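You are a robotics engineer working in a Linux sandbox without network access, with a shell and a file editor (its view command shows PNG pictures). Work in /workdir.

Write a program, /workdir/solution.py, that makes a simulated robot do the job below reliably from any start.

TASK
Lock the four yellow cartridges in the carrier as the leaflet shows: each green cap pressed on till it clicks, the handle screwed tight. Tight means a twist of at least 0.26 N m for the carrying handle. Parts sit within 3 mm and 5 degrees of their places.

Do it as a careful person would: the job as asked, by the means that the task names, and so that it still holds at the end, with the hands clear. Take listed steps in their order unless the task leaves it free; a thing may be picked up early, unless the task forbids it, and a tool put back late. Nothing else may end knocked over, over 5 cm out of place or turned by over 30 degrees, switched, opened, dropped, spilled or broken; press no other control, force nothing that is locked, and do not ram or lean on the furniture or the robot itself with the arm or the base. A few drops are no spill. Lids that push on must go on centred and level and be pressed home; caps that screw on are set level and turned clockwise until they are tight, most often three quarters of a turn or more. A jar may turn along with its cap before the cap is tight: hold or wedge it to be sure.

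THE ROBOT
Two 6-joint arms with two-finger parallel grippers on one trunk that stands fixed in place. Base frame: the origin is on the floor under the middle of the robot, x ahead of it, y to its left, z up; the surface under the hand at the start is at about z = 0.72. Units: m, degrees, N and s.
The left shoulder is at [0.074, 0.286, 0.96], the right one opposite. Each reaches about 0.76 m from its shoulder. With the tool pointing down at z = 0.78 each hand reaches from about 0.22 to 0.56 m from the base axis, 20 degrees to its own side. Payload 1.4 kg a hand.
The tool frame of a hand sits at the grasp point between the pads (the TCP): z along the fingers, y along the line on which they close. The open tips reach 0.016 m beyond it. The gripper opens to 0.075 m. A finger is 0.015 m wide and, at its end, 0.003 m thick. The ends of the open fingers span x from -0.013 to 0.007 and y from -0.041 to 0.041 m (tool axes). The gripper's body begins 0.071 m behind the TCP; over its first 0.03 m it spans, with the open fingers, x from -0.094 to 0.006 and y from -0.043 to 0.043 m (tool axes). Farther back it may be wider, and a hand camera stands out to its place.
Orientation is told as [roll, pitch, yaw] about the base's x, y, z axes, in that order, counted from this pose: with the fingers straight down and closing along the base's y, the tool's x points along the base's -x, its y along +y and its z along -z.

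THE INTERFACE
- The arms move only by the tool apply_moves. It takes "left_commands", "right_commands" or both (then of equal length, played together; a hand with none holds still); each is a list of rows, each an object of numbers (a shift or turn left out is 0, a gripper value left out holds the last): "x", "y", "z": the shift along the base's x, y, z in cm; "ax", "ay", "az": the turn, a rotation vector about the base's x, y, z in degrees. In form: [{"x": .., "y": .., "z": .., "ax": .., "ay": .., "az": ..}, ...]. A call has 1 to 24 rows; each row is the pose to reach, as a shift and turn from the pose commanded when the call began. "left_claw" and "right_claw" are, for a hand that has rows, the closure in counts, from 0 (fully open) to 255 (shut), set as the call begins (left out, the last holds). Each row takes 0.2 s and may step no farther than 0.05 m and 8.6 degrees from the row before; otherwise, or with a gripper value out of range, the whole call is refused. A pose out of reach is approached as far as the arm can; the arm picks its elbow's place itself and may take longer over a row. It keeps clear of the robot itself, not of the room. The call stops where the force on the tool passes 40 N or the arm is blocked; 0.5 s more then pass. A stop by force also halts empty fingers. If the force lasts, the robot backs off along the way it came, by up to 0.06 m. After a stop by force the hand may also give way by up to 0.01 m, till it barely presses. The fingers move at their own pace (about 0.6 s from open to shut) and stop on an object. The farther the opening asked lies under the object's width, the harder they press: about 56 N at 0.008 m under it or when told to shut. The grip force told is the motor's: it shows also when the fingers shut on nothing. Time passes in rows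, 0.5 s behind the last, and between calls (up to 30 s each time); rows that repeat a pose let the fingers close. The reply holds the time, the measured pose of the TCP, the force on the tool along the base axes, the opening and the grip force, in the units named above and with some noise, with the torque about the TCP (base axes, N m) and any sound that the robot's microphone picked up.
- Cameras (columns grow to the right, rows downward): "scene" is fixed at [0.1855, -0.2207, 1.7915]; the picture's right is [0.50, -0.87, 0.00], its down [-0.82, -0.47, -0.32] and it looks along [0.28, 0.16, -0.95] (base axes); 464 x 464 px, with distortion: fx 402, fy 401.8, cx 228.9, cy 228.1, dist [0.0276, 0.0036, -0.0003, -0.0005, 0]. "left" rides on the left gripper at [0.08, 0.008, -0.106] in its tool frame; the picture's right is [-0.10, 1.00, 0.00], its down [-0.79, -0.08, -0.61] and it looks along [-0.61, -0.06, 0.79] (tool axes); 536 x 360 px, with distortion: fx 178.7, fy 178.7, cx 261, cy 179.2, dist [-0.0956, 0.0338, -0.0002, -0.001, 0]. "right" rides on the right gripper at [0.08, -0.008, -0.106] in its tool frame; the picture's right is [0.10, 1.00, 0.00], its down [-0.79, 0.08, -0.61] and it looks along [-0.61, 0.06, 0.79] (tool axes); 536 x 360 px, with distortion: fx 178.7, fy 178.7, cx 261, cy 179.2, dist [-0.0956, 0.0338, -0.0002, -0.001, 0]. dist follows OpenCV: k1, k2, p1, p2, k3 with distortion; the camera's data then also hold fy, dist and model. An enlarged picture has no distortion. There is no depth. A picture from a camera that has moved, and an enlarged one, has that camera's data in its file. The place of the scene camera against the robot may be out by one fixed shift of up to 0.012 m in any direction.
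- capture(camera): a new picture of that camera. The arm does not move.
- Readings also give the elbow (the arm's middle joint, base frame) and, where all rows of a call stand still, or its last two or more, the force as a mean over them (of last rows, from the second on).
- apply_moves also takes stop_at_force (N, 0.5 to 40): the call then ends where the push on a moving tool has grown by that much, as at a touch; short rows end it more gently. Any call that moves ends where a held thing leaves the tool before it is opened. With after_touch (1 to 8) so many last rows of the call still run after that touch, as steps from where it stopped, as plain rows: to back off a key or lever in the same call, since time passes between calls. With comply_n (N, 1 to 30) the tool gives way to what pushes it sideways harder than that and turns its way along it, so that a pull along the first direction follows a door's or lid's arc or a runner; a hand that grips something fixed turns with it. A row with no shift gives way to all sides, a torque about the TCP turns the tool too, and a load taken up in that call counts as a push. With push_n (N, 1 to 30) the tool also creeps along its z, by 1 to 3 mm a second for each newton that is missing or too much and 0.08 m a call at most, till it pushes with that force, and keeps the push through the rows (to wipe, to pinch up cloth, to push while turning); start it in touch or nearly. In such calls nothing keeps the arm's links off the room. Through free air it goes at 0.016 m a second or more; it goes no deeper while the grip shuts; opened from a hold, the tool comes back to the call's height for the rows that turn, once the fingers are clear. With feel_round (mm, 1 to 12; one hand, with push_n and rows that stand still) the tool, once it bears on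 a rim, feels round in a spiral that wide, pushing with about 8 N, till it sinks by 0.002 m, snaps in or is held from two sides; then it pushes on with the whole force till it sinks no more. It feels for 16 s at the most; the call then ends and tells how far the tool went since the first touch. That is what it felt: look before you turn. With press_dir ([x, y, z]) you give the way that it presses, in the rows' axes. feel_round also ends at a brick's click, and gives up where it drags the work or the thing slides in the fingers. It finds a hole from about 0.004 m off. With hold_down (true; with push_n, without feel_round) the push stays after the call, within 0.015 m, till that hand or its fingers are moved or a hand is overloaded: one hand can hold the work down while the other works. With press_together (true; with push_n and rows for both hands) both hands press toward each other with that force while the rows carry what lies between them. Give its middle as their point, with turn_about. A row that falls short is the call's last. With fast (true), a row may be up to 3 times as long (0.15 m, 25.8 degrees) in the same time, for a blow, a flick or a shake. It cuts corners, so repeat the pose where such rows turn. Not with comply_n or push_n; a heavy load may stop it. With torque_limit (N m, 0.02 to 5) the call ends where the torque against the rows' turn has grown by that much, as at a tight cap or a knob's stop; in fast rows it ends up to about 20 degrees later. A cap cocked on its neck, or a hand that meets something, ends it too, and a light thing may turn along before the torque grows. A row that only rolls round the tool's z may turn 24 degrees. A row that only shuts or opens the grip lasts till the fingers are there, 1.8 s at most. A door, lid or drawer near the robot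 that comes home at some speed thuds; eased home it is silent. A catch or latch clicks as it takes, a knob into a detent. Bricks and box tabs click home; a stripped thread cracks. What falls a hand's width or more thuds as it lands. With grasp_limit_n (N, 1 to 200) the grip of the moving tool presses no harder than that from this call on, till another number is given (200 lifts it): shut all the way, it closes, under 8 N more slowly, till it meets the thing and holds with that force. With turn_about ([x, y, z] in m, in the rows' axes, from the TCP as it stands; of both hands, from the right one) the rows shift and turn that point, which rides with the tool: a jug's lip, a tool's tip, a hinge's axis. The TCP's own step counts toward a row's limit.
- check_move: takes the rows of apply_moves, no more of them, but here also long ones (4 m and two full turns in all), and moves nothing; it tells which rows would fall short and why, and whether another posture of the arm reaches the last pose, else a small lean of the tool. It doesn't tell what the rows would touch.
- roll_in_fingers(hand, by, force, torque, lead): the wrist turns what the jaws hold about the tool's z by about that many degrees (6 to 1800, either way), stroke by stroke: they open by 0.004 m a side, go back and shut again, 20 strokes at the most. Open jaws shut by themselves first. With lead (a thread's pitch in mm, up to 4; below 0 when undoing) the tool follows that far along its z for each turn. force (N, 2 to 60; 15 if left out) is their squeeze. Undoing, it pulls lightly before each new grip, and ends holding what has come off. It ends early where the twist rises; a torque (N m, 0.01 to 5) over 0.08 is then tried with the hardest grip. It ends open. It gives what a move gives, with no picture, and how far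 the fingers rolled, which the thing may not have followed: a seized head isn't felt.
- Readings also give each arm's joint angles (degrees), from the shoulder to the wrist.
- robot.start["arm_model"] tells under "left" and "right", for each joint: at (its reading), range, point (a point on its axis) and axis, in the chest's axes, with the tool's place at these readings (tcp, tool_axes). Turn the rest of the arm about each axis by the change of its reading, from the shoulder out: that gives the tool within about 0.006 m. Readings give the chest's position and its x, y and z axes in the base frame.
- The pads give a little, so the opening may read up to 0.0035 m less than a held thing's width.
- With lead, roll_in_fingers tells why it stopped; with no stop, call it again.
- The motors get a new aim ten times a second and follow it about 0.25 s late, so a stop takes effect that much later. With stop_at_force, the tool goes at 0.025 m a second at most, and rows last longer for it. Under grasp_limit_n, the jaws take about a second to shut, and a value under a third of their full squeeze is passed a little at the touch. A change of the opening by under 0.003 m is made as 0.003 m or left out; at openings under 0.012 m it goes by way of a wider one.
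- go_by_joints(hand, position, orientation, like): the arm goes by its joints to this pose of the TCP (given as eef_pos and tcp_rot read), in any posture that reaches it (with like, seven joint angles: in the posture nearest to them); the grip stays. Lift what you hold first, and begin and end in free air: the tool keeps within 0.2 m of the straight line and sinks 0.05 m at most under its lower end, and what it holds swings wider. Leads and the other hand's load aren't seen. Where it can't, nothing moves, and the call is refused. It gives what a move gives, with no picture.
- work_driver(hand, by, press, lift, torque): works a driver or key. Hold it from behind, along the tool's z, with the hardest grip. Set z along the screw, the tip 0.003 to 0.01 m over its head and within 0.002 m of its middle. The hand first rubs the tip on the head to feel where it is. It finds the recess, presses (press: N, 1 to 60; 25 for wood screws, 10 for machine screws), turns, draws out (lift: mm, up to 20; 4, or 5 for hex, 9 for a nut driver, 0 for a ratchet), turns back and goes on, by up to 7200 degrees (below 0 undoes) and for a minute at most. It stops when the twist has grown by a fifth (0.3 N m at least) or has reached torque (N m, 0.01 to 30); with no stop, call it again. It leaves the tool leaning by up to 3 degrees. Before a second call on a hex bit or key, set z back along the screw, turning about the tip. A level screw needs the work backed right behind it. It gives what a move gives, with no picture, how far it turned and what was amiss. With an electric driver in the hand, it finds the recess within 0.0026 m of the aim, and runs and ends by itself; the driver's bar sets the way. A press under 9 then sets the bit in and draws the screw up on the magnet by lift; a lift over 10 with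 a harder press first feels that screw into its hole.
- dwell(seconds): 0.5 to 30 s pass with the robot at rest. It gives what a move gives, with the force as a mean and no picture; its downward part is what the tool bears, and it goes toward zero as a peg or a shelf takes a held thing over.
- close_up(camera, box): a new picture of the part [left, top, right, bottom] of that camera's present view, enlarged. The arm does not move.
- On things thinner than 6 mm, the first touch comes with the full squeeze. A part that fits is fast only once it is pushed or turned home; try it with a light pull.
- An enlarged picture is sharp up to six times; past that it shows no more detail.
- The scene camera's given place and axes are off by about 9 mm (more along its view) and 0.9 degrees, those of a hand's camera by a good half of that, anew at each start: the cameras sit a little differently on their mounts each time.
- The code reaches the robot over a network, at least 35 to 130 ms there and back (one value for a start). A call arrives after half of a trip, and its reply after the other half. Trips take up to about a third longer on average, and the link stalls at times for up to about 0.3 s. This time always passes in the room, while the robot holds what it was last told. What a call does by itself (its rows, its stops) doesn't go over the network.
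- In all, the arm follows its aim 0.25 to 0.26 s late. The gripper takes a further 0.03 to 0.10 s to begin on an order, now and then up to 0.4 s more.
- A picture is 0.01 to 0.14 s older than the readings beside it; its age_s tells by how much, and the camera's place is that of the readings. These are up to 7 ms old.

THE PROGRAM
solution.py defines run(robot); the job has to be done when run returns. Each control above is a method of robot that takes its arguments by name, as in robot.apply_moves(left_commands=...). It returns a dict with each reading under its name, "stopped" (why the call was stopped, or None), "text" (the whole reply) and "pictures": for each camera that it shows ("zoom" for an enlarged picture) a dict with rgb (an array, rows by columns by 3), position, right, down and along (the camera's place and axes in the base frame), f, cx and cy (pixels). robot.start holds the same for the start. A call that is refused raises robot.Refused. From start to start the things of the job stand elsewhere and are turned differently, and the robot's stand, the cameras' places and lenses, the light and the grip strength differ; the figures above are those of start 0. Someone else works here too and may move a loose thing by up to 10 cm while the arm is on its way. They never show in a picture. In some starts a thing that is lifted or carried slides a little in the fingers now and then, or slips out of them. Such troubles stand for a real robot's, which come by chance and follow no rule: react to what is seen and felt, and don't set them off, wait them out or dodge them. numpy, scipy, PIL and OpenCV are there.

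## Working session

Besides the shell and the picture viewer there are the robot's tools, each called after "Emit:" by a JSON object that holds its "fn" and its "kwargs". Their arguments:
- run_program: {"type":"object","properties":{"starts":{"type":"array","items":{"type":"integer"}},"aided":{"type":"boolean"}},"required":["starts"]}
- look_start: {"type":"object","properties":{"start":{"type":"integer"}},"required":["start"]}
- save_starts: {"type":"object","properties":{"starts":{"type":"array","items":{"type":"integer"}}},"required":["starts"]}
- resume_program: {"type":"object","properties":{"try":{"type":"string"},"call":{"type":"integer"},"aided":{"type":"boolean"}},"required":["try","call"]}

Start 0 reads:
time: 0.0
left_eef_pos: [0.2663, 0.059, 0.9697]
left_tcp_rot: [-0.6, 0.0, -0.2]
left_ft_force: [0.2, -1.3, 0.3]
left_wrist_torque: [0.01, 0.02, 0.02]
left_width: 0.075
left_grasp_force: 0.0
left_joint angles: [43.8, 16.2, 0.0, 88.4, 75.0, 89.6, 43.6]
left_elbow: [0.1282, 0.2351, 1.214]
right_eef_pos: [0.2944, -0.1521, 0.969]
right_tcp_rot: [-0.2, 1.0, 0.0]
right_ft_force: [-0.3, -0.9, 0.1]
right_wrist_torque: [-0.02, 0.03, 0.01]
right_width: 0.075
right_grasp_force: 0.2
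right_joint angles: [27.8, 10.3, 0.0, 96.0, 74.7, 89.7, 27.8]
right_elbow: [0.119, -0.2689, 1.2199]
chest position: [0.0001, 0.0001, 0.9601]
chest axes: [[1.0, -0.0004, 0.0], [0.0004, 1.0, 0.0], [0.0, 0.0, 1.0]]
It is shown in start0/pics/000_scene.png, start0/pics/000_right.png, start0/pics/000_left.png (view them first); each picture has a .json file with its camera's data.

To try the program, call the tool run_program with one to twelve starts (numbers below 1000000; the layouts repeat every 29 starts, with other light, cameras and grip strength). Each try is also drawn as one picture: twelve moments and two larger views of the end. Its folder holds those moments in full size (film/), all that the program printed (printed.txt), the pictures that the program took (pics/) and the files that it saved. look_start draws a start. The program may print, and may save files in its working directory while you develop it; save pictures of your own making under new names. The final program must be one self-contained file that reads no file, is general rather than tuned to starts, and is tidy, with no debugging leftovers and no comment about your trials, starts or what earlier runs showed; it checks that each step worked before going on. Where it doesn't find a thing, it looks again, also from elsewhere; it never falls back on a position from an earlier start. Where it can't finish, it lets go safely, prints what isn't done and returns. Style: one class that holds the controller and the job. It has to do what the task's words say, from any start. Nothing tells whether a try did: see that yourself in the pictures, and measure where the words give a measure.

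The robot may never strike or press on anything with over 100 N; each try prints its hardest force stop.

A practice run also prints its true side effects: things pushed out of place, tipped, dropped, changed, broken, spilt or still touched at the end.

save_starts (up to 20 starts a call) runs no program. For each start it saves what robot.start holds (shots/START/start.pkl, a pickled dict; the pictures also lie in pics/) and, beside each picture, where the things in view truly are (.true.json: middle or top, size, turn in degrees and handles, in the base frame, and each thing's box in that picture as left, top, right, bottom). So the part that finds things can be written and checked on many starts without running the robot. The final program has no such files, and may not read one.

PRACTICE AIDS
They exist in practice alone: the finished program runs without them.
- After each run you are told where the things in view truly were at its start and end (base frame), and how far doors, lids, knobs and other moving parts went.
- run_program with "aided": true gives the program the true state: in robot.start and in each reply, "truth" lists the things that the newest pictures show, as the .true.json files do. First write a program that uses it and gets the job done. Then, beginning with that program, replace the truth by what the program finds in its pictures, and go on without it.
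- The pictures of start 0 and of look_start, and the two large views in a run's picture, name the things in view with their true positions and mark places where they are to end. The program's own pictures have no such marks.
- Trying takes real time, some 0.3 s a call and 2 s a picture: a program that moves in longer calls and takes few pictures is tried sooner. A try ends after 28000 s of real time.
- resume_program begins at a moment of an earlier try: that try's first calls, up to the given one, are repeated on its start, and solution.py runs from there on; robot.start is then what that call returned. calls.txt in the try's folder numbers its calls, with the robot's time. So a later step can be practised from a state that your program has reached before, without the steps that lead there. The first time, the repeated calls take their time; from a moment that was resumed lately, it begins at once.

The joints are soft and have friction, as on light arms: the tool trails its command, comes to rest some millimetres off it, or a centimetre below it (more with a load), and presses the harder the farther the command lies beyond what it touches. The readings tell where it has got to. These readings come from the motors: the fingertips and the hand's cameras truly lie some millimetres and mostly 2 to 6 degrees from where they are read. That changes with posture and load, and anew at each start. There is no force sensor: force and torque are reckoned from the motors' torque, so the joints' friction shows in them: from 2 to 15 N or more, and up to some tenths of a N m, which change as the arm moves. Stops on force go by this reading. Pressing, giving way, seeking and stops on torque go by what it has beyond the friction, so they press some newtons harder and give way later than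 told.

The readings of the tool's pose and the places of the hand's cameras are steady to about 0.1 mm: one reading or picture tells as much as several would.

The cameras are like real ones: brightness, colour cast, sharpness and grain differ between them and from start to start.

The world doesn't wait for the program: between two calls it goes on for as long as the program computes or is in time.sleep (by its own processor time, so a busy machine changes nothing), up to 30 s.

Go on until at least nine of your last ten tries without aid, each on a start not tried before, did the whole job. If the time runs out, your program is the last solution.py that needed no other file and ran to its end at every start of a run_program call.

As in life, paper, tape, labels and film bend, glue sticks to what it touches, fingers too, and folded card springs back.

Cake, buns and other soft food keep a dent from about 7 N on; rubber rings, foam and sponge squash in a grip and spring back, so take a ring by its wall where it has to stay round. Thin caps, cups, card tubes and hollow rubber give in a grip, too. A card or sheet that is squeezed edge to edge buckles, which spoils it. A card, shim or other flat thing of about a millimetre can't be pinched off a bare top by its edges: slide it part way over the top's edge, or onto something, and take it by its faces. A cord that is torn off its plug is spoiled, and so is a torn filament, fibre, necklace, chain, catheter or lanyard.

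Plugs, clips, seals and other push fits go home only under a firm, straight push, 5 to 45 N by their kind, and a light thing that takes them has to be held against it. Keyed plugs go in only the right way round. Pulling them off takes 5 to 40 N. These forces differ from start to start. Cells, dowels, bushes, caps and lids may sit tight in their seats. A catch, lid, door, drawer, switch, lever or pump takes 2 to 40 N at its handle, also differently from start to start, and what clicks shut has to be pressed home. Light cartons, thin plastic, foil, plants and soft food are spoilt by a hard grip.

```bash
cd /workdir; ls -laR . | head -50; cat start0/pics/*.json; nproc; free -g; python3 -V
```

```text
.:
total 16
drwxr-xr-x  4 agent agent 4096 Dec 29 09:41 .
drwxr-xr-x 22 root  root  4096 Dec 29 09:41 ..
drwxr-xr-x  2 agent agent 4096 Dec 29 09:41 pics
drwxr-xr-x  3 agent agent 4096 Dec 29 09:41 start0

./pics:
total 8
drwxr-xr-x 2 agent agent 4096 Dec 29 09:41 .
drwxr-xr-x 4 agent agent 4096 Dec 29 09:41 ..

./start0:
total 12
drwxr-xr-x 3 agent agent 4096 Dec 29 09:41 .
drwxr-xr-x 4 agent agent 4096 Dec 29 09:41 ..
drwxr-xr-x 2 agent agent 4096 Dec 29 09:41 pics

./start0/pics:
total 916
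drwxr-xr-x 2 agent agent   4096 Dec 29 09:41 .
drwxr-xr-x 3 agent agent   4096 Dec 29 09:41 ..
-rw-r--r-- 1 agent agent    276 Jan  1  1970 000_left.json
-rw-r--r-- 1 agent agent 287904 Jan  1  1970 000_left.png
-rw-r--r-- 1 agent agent    276 Jan  1  1970 000_right.json
-rw-r--r-- 1 agent agent 286087 Jan  1  1970 000_right.png
-rw-r--r-- 1 agent agent    277 Jan  1  1970 000_scene.json
-rw-r--r-- 1 agent agent 338595 Jan  1  1970 000_scene.png
{"position": [0.1868, 0.0675, 1.0762], "right": [0.1022, 0.9947, -0.0101], "down": [0.7865, -0.0745, 0.613], "along": [0.6091, -0.0706, -0.79], "f": 178.7, "cx": 261.0, "cy": 179.2, "fy": 178.7, "dist": [-0.0956, 0.0338, -0.0002, -0.001, 0], "model": "radial", "age_s": 0.049}{"position": [0.2165, -0.1602, 1.0771], "right": [-0.0967, 0.9953, -0.001], "down": [0.7982, 0.0782, 0.5973], "along": [0.5946, 0.057, -0.802], "f": 178.7, "cx": 261.0, "cy": 179.2, "fy": 178.7, "dist": [-0.0956, 0.0338, -0.0002, -0.001, 0], "model": "radial", "age_s": 0.049}{"position": [0.1855, -0.2207, 1.7915], "right": [0.5004, -0.8658, 0.0], "down": [-0.8203, -0.4741, -0.3199], "along": [0.277, 0.1601, -0.9474], "f": 402.0, "cx": 228.9, "cy": 228.1, "fy": 401.8, "dist": [0.0276, 0.0036, -0.0003, -0.0005, 0], "model": "radial", "age_s": 0.035}2
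               total        used        free      shared  buff/cache   available
Mem:               3           0           3           0           0           3
Swap:              0           0           0
Python 3.13.15
```

View /workdir/start0/pics/000_scene.png

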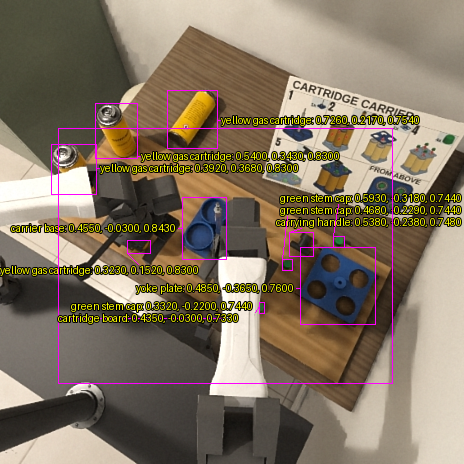

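View /workdir/start0/pics/000_right.png

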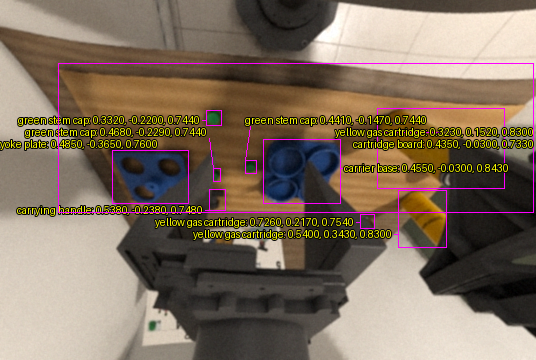

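View /workdir/start0/pics/000_left.png

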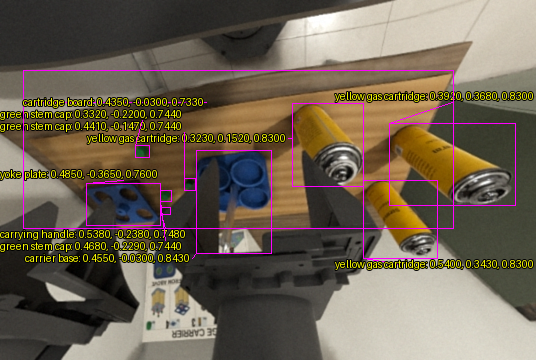

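Emit:
{"fn": "save_starts", "kwargs": {"starts": [0,1,2,3,4,5,6,7,8,9,10,11,12,13,14,15,16,17,18,19]}}

```text
shots/0: start.pkl, pics/000_scene.true.json, pics/000_right.true.json, pics/000_left.true.json
shots/1: start.pkl, pics/000_scene.true.json, pics/000_right.true.json, pics/000_left.true.json
shots/2: start.pkl, pics/000_scene.true.json, pics/000_right.true.json, pics/000_left.true.json
shots/3: start.pkl, pics/000_scene.true.json, pics/000_right.true.json, pics/000_left.true.json
shots/4: start.pkl, pics/000_scene.true.json, pics/000_right.true.json, pics/000_left.true.json
shots/5: start.pkl, pics/000_scene.true.json, pics/000_right.true.json, pics/000_left.true.json
shots/6: start.pkl, pics/000_scene.true.json, pics/000_right.true.json, pics/000_left.true.json
shots/7: start.pkl, pics/000_scene.true.json, pics/000_right.true.json, pics/000_left.true.json
shots/8: start.pkl, pics/000_scene.true.json, pics/000_right.true.json, pics/000_left.true.json
shots/9: start.pkl, pics/000_scene.true.json, pics/000_right.true.json, pics/000_left.true.json
shots/10: start.pkl, pics/000_scene.true.json, pics/000_right.true.json, pics/000_left.true.json
shots/11: start.pkl, pics/000_scene.true.json, pics/000_right.true.json, pics/000_left.true.json
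shots/12: start.pkl, pics/000_scene.true.json, pics/000_right.true.json, pics/000_left.true.json
shots/13: start.pkl, pics/000_scene.true.json, pics/000_right.true.json, pics/000_left.true.json
shots/14: start.pkl, pics/000_scene.true.json, pics/000_right.true.json, pics/000_left.true.json
shots/15: start.pkl, pics/000_scene.true.json, pics/000_right.true.json, pics/000_left.true.json
shots/16: start.pkl, pics/000_scene.true.json, pics/000_right.true.json, pics/000_left.true.json
shots/17: start.pkl, pics/000_scene.true.json, pics/000_right.true.json, pics/000_left.true.json
shots/18: start.pkl, pics/000_scene.true.json, pics/000_right.true.json, pics/000_left.true.json
shots/19: start.pkl, pics/000_scene.true.json, pics/000_right.true.json, pics/000_left.true.json
```

```bash
cd /workdir; cat > solution.py <<'E'
import pickle
def run(robot):
    print({k:(v if k!='pictures' else None) for k,v in robot.start.items()})
    r=robot.close_up(camera='scene',box=[270,60,464,254])
    print(r['text'])
    print({k:v for k,v in r['pictures']['zoom'].items() if k!='rgb'}, r['pictures']['zoom']['rgb'].shape)
    r=robot.close_up(camera='scene',box=[280,70,370,160])
    r=robot.close_up(camera='scene',box=[360,80,460,180])
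    r=robot.close_up(camera='scene',box=[265,125,365,225])
    r=robot.close_up(camera='scene',box=[350,145,450,245])
    r=robot.close_up(camera='scene',box=[270,220,390,340])
    r=robot.close_up(camera='scene',box=[160,180,260,280])
    r=robot.close_up(camera='scene',box=[40,70,240,220])
    r=robot.close_up(camera='left',box=[280,90,380,200])
    r=robot.close_up(camera='left',box=[185,140,285,260])
    r=robot.close_up(camera='right',box=[100,100,280,220])
E
```

```text
(no output)
```

Emit:
{"fn": "run_program", "kwargs": {"starts": [0], "aided": true}}

```text
start 0: the program ran to its end; ended at 1 s after 11 calls; force stops 0; side effects: none; picture: runs/002_start0/film.png
truly, at the start (base frame, m): yellow gas cartridge middle [0.726, 0.217, 0.754], turned 90.0 degrees; yellow gas cartridge middle [0.54, 0.343, 0.83], turned -17.0 degrees; yellow gas cartridge middle [0.323, 0.152, 0.83], turned 93.0 degrees; yellow gas cartridge middle [0.392, 0.368, 0.83], turned -105.0 degrees; yoke plate middle [0.485, -0.365, 0.76], turned -90.0 degrees; carrying handle middle [0.538, -0.238, 0.748], turned -92.0 degrees; green stem cap middle [0.468, -0.229, 0.744], turned 24.0 degrees; green stem cap middle [0.593, -0.318, 0.744], turned -9.0 degrees; green stem cap middle [0.441, -0.147, 0.744], turned 76.0 degrees; green stem cap middle [0.332, -0.22, 0.744], turned -143.0 degrees; carrier base middle [0.455, -0.03, 0.843], turned -90.0 degrees; cartridge board middle [0.435, -0.03, 0.733], turned -90.0 degrees
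truly, at the end (base frame, m): yellow gas cartridge middle [0.726, 0.217, 0.754], turned 90.0 degrees; yellow gas cartridge middle [0.54, 0.343, 0.83], turned -17.0 degrees; yellow gas cartridge middle [0.323, 0.152, 0.83], turned 93.0 degrees; yellow gas cartridge middle [0.392, 0.368, 0.83], turned -105.0 degrees; yoke plate middle [0.485, -0.365, 0.76], turned -90.0 degrees; carrying handle middle [0.538, -0.238, 0.748], turned -92.0 degrees; green stem cap middle [0.468, -0.229, 0.744], turned 24.0 degrees; green stem cap middle [0.593, -0.318, 0.744], turned -9.0 degrees; green stem cap middle [0.441, -0.147, 0.744], turned 76.0 degrees; green stem cap middle [0.332, -0.22, 0.744], turned -143.0 degrees; carrier base middle [0.455, -0.03, 0.843], turned -90.0 degrees; cartridge board middle [0.435, -0.03, 0.733], turned -90.0 degrees
n stem cap', 'centre': [0.593, -0.318, 0.744], 'size': [0.025, 0.025, 0.018], 'yaw': -9.0, 'tilt': 0, 'foot_top_z': [0.735, 0.753]}, {'name': 'green stem cap', 'centre': [0.441, -0.147, 0.744], 'size': [0.025, 0.025, 0.018], 'yaw': 76.0, 'tilt': 0, 'foot_top_z': [0.735, 0.753]}, {'name': 'green stem cap', 'centre': [0.332, -0.22, 0.744], 'size': [0.025, 0.025, 0.018], 'yaw': -143.0, 'tilt': 0, 'foot_top_z': [0.735, 0.753]}, {'name': 'carrier base', 'centre': [0.455, -0.03, 0.843], 'size': [0.166, 0.166, 0.216], 'yaw': -90.0, 'tilt': 0, 'foot_top_z': [0.735, 0.951]}, {'name': 'cartridge board', 'centre': [0.435, -0.03, 0.733], 'size': [0.88, 0.33, 0.027], 'yaw': -90.0, 'tilt': 0, 'foot_top_z': [0.72, 0.747]}], 'pictures': None, 'arm_model': {'left': {'at': [43.76, 16.19, 0.0, 88.37, 75.0, 89.6, 43.56], 'range': [[-148.0, 173.0], [-88.0, 118.0], [0.0, 0.0], [2.0, 175.0], [-88.0, 88.0], [2.0, 178.0], [-118.0, 118.0]], 'point': [[0.06,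 0.3, -0.0409], [0.0744, 0.2862, 0.0], [0.0744, 0.2862, 0.0], [0.1276, 0.2353, 0.2535], [0.3098, 0.0608, 0.2501], [0.3387, 0.0331, 0.1764], [0.3102, 0.0601, 0.1408]], 'axis': [[0.0, 0.0, -1.0], [0.6916, 0.7223, 0.0], [0.0, 0.0, 0.0], [0.6916, 0.7223, 0.0], [0.6916, 0.7223, 0.0], [0.7223, -0.6916, 0.0078], [-0.0008, 0.0104, 0.9999]], 'slides': [False, False, False, False, False, False, False], 'tcp': [0.2663, 0.0589, 0.0097], 'tool_axes': [[-1.0, 0.0034, -0.0008], [0.0034, 0.9999, -0.0104], [0.0008, -0.0104, -0.9999]]}, 'right': {'at': [27.81, 10.29, 0.0, 95.99, 74.7, 89.68, 27.77], 'range': [[-148.0, 173.0], [-88.0, 118.0], [0.0, 0.0], [2.0, 175.0], [-88.0, 88.0], [2.0, 178.0], [-118.0, 118.0]], 'point': [[0.06, -0.3, -0.0409], [0.0777, -0.2906, 0.0], [0.0777, -0.2906, 0.0], [0.1194, -0.2687, 0.2598], [0.3423, -0.1511, 0.2487], [0.3761, -0.1333, 0.174], [0.3405, -0.1518, 0.1394]], 'axis': [[0.0, 0.0, 1.0], [-0.4666, 0.8845, 0.0], [0.0, 0.0, 0.0], [-0.4666, 0.8845, 0.0], [-0.4666, 0.8845, 0.0], [-0.8844, -0.4665, 0.0171], [-0.0177, -0.003, -0.9998]], 'slides': [False, False, False, False, False, False, False], 'tcp': [0.2942, -0.1522, 0.0092], 'tool_axes': [[-0.9998, -0.0007, 0.0177], [-0.0008, 1.0, -0.003], [-0.0177, -0.003, -0.9998]]}}}
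2.40 times; it has an f, cx and cy of its own
{'position': array([ 0.1855, -0.2207,  1.7915]), 'right': array([ 0.5004, -0.8658,  0.    ]), 'down': array([-0.8203, -0.4741, -0.3199]), 'along': array([ 0.277 ,  0.1601, -0.9474]), 'f': 965.3, 'cx': -97.1, 'cy': 401.6, 'age_s': 0.052} (464, 464, 3)
```

```bash
cd /workdir; ls -R runs/002_start0; cat runs/002_start0/printed.txt | head -c 5000; cat runs/002_start0/calls.txt
```

```text
runs/002_start0:
calls.txt
film
film.png
pics
printed.txt
solution.py

runs/002_start0/film:
00_0s.png
01_0s.png
02_0s.png
03_0s.png
04_0s.png
05_0s.png
06_1s.png
07_1s.png
08_1s.png
09_1s.png
10_1s.png
11_1s.png

runs/002_start0/pics:
000_left.json
000_left.png
000_right.json
000_right.png
000_scene.json
000_scene.png
001_zoom.json
001_zoom.png
002_zoom.json
002_zoom.png
003_zoom.json
003_zoom.png
004_zoom.json
004_zoom.png
005_zoom.json
005_zoom.png
006_zoom.json
006_zoom.png
007_zoom.json
007_zoom.png
008_zoom.json
008_zoom.png
009_zoom.json
009_zoom.png
010_zoom.json
010_zoom.png
011_zoom.json
011_zoom.png
{'stopped': None, 'text': 'time: 0.0\nleft_eef_pos: [0.2663, 0.059, 0.9697]\nleft_tcp_rot: [-0.6, 0.0, -0.2]\nleft_ft_force: [0.2, -1.3, 0.3]\nleft_wrist_torque: [0.01, 0.02, 0.02]\nleft_width: 0.075\nleft_grasp_force: 0.0\nleft_joint angles: [43.8, 16.2, 0.0, 88.4, 75.0, 89.6, 43.6]\nleft_elbow: [0.1282, 0.2351, 1.214]\nright_eef_pos: [0.2944, -0.1521, 0.969]\nright_tcp_rot: [-0.2, 1.0, 0.0]\nright_ft_force: [-0.3, -0.9, 0.1]\nright_wrist_torque: [-0.02, 0.03, 0.01]\nright_width: 0.075\nright_grasp_force: 0.2\nright_joint angles: [27.8, 10.3, 0.0, 96.0, 74.7, 89.7, 27.8]\nright_elbow: [0.119, -0.2689, 1.2199]\nchest position: [0.0001, 0.0001, 0.9601]\nchest axes: [[1.0, -0.0004, 0.0], [0.0004, 1.0, 0.0], [0.0, 0.0, 1.0]]', 'time': 0.0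, 'left_eef_pos': [0.2663, 0.059, 0.9697], 'left_tcp_rot': [-0.6, 0.0, -0.2], 'left_ft_force': [0.2, -1.3, 0.3], 'left_wrist_torque': [0.01, 0.02, 0.02], 'left_width': 0.075, 'left_grasp_force': 0.0, 'left_joint angles': [43.8, 16.2, 0.0, 88.4, 75.0, 89.6, 43.6], 'left_elbow': [0.1282, 0.2351, 1.214], 'right_eef_pos': [0.2944, -0.1521, 0.969], 'right_tcp_rot': [-0.2, 1.0, 0.0], 'right_ft_force': [-0.3, -0.9, 0.1], 'right_wrist_torque': [-0.02, 0.03, 0.01], 'right_width': 0.075, 'right_grasp_force': 0.2, 'right_joint angles': [27.8, 10.3, 0.0, 96.0, 74.7, 89.7, 27.8], 'right_elbow': [0.119, -0.2689, 1.2199], 'chest position': [0.0001, 0.0001, 0.9601], 'chest axes': [[1.0, -0.0004, 0.0], [0.0004, 1.0, 0.0], [0.0, 0.0, 1.0]], 'truth': [{'name': 'yellow gas cartridge', 'centre': [0.726, 0.217, 0.754], 'size': [0.066, 0.066, 0.191], 'yaw': 90.0, 'tilt': 90, 'foot_top_z': [0.708, 0.799]}, {'name': 'yellow gas cartridge', 'centre': [0.54, 0.343, 0.83], 'size': [0.066, 0.066, 0.191], 'yaw': -17.0, 'tilt': 0, 'foot_top_z': [0.735, 0.926]}, {'name': 'yellow gas cartridge', 'centre': [0.323, 0.152, 0.83], 'size': [0.066, 0.066, 0.191], 'yaw': 93.0, 'tilt': 0, 'foot_top_z': [0.735, 0.926]}, {'name': 'yellow gas cartridge', 'centre': [0.392, 0.368, 0.83], 'size': [0.066, 0.066, 0.191], 'yaw': -105.0, 'tilt': 0, 'foot_top_z': [0.735, 0.926]}, {'name': 'yoke plate', 'centre': [0.485, -0.365, 0.76], 'size': [0.15, 0.15, 0.026], 'yaw': -90.0, 'tilt': 0, 'foot_top_z': [0.747, 0.773]}, {'name': 'carrying handle', 'centre': [0.538, -0.238, 0.748], 'size': [0.058, 0.032, 0.049], 'yaw': -92.0, 'tilt': 103, 'foot_top_z': [0.726, 0.77]}, {'name': 'green stem cap', 'centre': [0.468, -0.229, 0.744], 'size': [0.025, 0.025, 0.018], 'yaw': 24.0, 'tilt': 0, 'foot_top_z': [0.735, 0.753]}, {'name': 'green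 stem cap', 'centre': [0.593, -0.318, 0.744], 'size': [0.025, 0.025, 0.018], 'yaw': -9.0, 'tilt': 0, 'foot_top_z': [0.735, 0.753]}, {'name': 'green stem cap', 'centre': [0.441, -0.147, 0.744], 'size': [0.025, 0.025, 0.018], 'yaw': 76.0, 'tilt': 0, 'foot_top_z': [0.735, 0.753]}, {'name': 'green stem cap', 'centre': [0.332, -0.22, 0.744], 'size': [0.025, 0.025, 0.018], 'yaw': -143.0, 'tilt': 0, 'foot_top_z': [0.735, 0.753]}, {'name': 'carrier base', 'centre': [0.455, -0.03, 0.843], 'size': [0.166, 0.166, 0.216], 'yaw': -90.0, 'tilt': 0, 'foot_top_z': [0.735, 0.951]}, {'name': 'cartridge board', 'centre': [0.435, -0.03, 0.733], 'size': [0.88, 0.33, 0.027], 'yaw': -90.0, 'tilt': 0, 'foot_top_z': [0.72, 0.747]}], 'pictures': None, 'arm_model': {'left': {'at': [43.76, 16.19, 0.0, 88.37, 75.0, 89.6, 43.56], 'range': [[-148.0, 173.0], [-88.0, 118.0], [0.0, 0.0], [2.0, 175.0], [-88.0, 88.0], [2.0, 178.0], [-118.0, 118.0]], 'point': [[0.06, 0.3, -0.0409], [0.0744, 0.2862, 0.0], [0.0744, 0.2862, 0.0], [0.1276, 0.2353, 0.2535], [0.3098, 0.0608, 0.2501], [0.3387, 0.0331, 0.1764], [0.3102, 0.0601, 0.1408]], 'axis': [[0.0, 0.0, -1.0], [0.6916, 0.7223, 0.0], [0.0, 0.0, 0.0], [0.6916, 0.7223, 0.0], [0.6916, 0.7223, 0.0], [0.7223, -0.6916, 0.0078], [-0.0008, 0.0104, 0.9999]], 'slides': [False, False, False, False, False, False, False], 'tcp': [0.2663, 0.0589, 0.0097], 'tool_axes': [[-1.0, 0.0034, -0.0008], [0.0034, 0.9999, -0.0104], [0.0008, -0.0104, -0.9999]]}, 'right': {'at': [27.81, 10.29, 0.0, 95.99, 74.7, 89.68, 27.77], 'range': [[-148.0, 173.0], [-88.0, 118.0], [0.0, 0.0], [2.0, 175.0], [-88.0, 88.0], [2.0, 178.0], [-118.0, 118.0]], 'point': [[0.06, -0.3, -0.0409], [0.0777, -0.2906, 0.0], [0.0777, -0.2906, 0.0], [0.1194, -0.2687, 0.2598], [0.3423, -0.1511, 0.2487], [0.3761, -0.1333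, 0.174], [0.3405, -0.1518, 0.1394]], 'axis': [[0.0, 0.0, 1.0], [-0.4666, 0.8845, 0.0], [0.0, 0.0, 0.0], [-0.4666, 0.8845, 0.0], [-0.4666, 0.8845, 0.0], [-0.8844, -0.4665, 0.0171], [-0.0177, -0.003, -0.9998]], 'slides': [False, False, False, False, False, False, False], 'tcp': [0.2942, -0.1522, 0.0092], 'tool_axes': [[-0.9998, -0.0007, 0.0177], [-0.0008, 1.0, -0.003], [-0.0177, -0.003, -0.9998]]}}}
2.40 times; it has an f, cx and cy of its own
{'position': array([ 0.1855, -0.2207,  1.7915]), 'right': array([ 0.5004, -0.8658,  0.    ]), 'down': array([-0.8203, -0.4741, -0.3199]), 'along': array([ 0.277 ,  0.1601, -0.9474]), 'f': 965.3, 'cx': -91 0.1 s close_up
2 0.1 s close_up
3 0.2 s close_up
4 0.3 s close_up
5 0.3 s close_up
6 0.4 s close_up
7 0.5 s close_up
8 0.6 s close_up
9 0.6 s close_up
10 0.7 s close_up
11 0.8 s close_up
```

View /workdir/runs/002_start0/film.png

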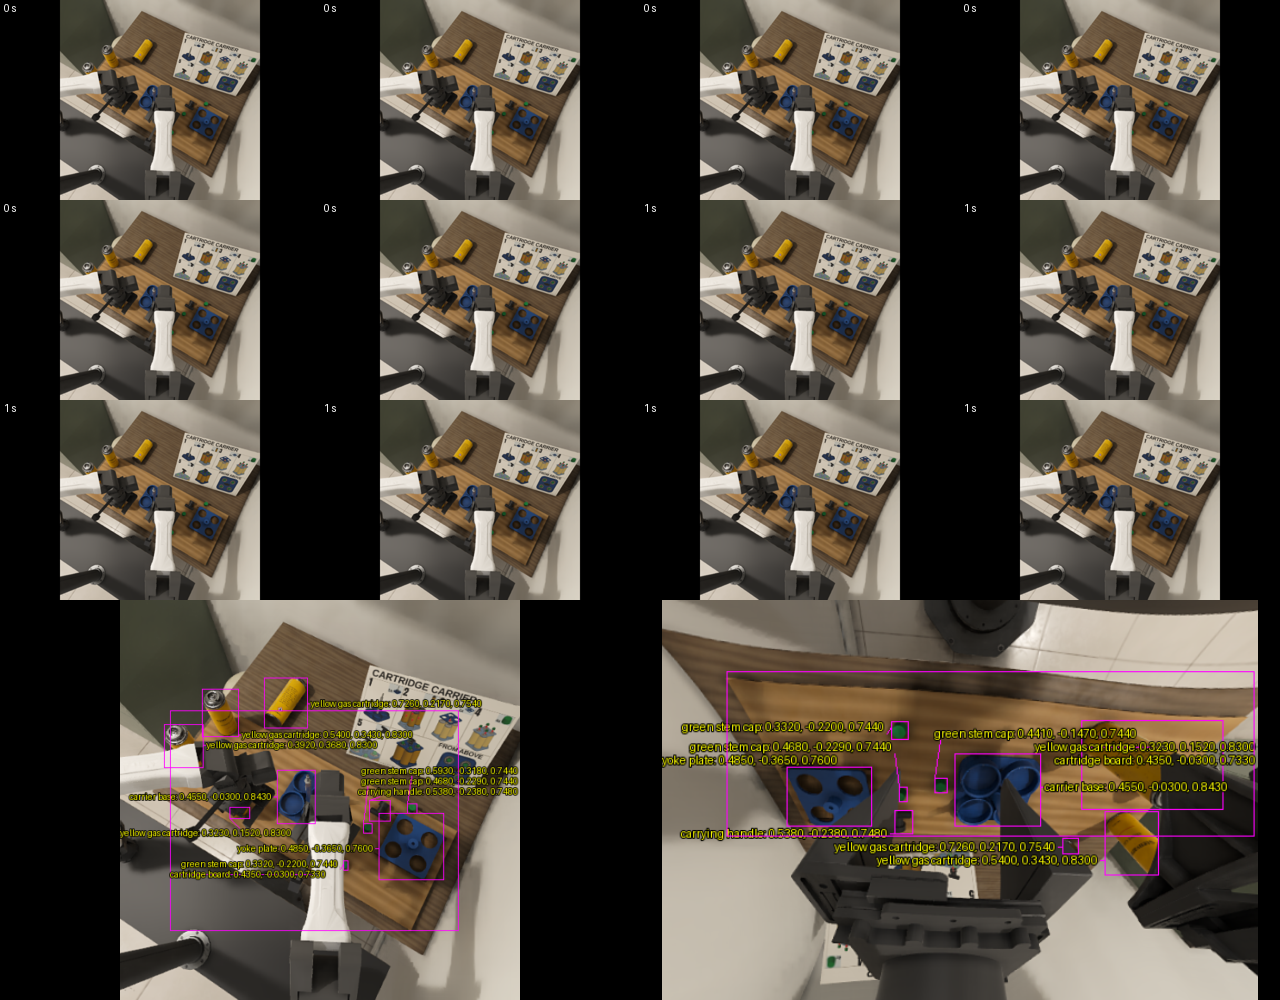

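```bash
cd /workdir; mkdir -p my; cat > my/mont.py <<'E'
import sys
from PIL import Image, ImageDraw
def mont(paths,out,cols=3,scale=1.0,label=True):
    ims=[Image.open(p).convert('RGB') if isinstance(p,str) else Image.fromarray(p) for p in paths]
    ims=[i.resize((int(i.width*scale),int(i.height*scale)),Image.LANCZOS) for i in ims]
    w=max(i.width for i in ims);h=max(i.height for i in ims)
    rows=(len(ims)+cols-1)//cols
    M=Image.new('RGB',(w*cols,h*rows))
    d=ImageDraw.Draw(M)
    for k,i in enumerate(ims):
        M.paste(i,((k%cols)*w,(k//cols)*h))
        if label and isinstance(paths[k],str): d.text(((k%cols)*w+2,(k//cols)*h+2),'/'.join(paths[k].split('/')[-3:]),fill=(255,0,255))
    M.save(out)
if __name__=='__main__':
    mont(sys.argv[4:],sys.argv[1],int(sys.argv[2]),float(sys.argv[3]))
E
python3 my/mont.py my/a.png 2 1.5 runs/002_start0/pics/00[2345]_zoom.png;python3 my/mont.py my/b.png 3 1 runs/002_start0/pics/00[6789]_zoom.png runs/002_start0/pics/01[01]_zoom.png; python3 my/mont.py my/c.png 1 2.5 runs/002_start0/pics/001_zoom.png
```

```text
(no output)
```

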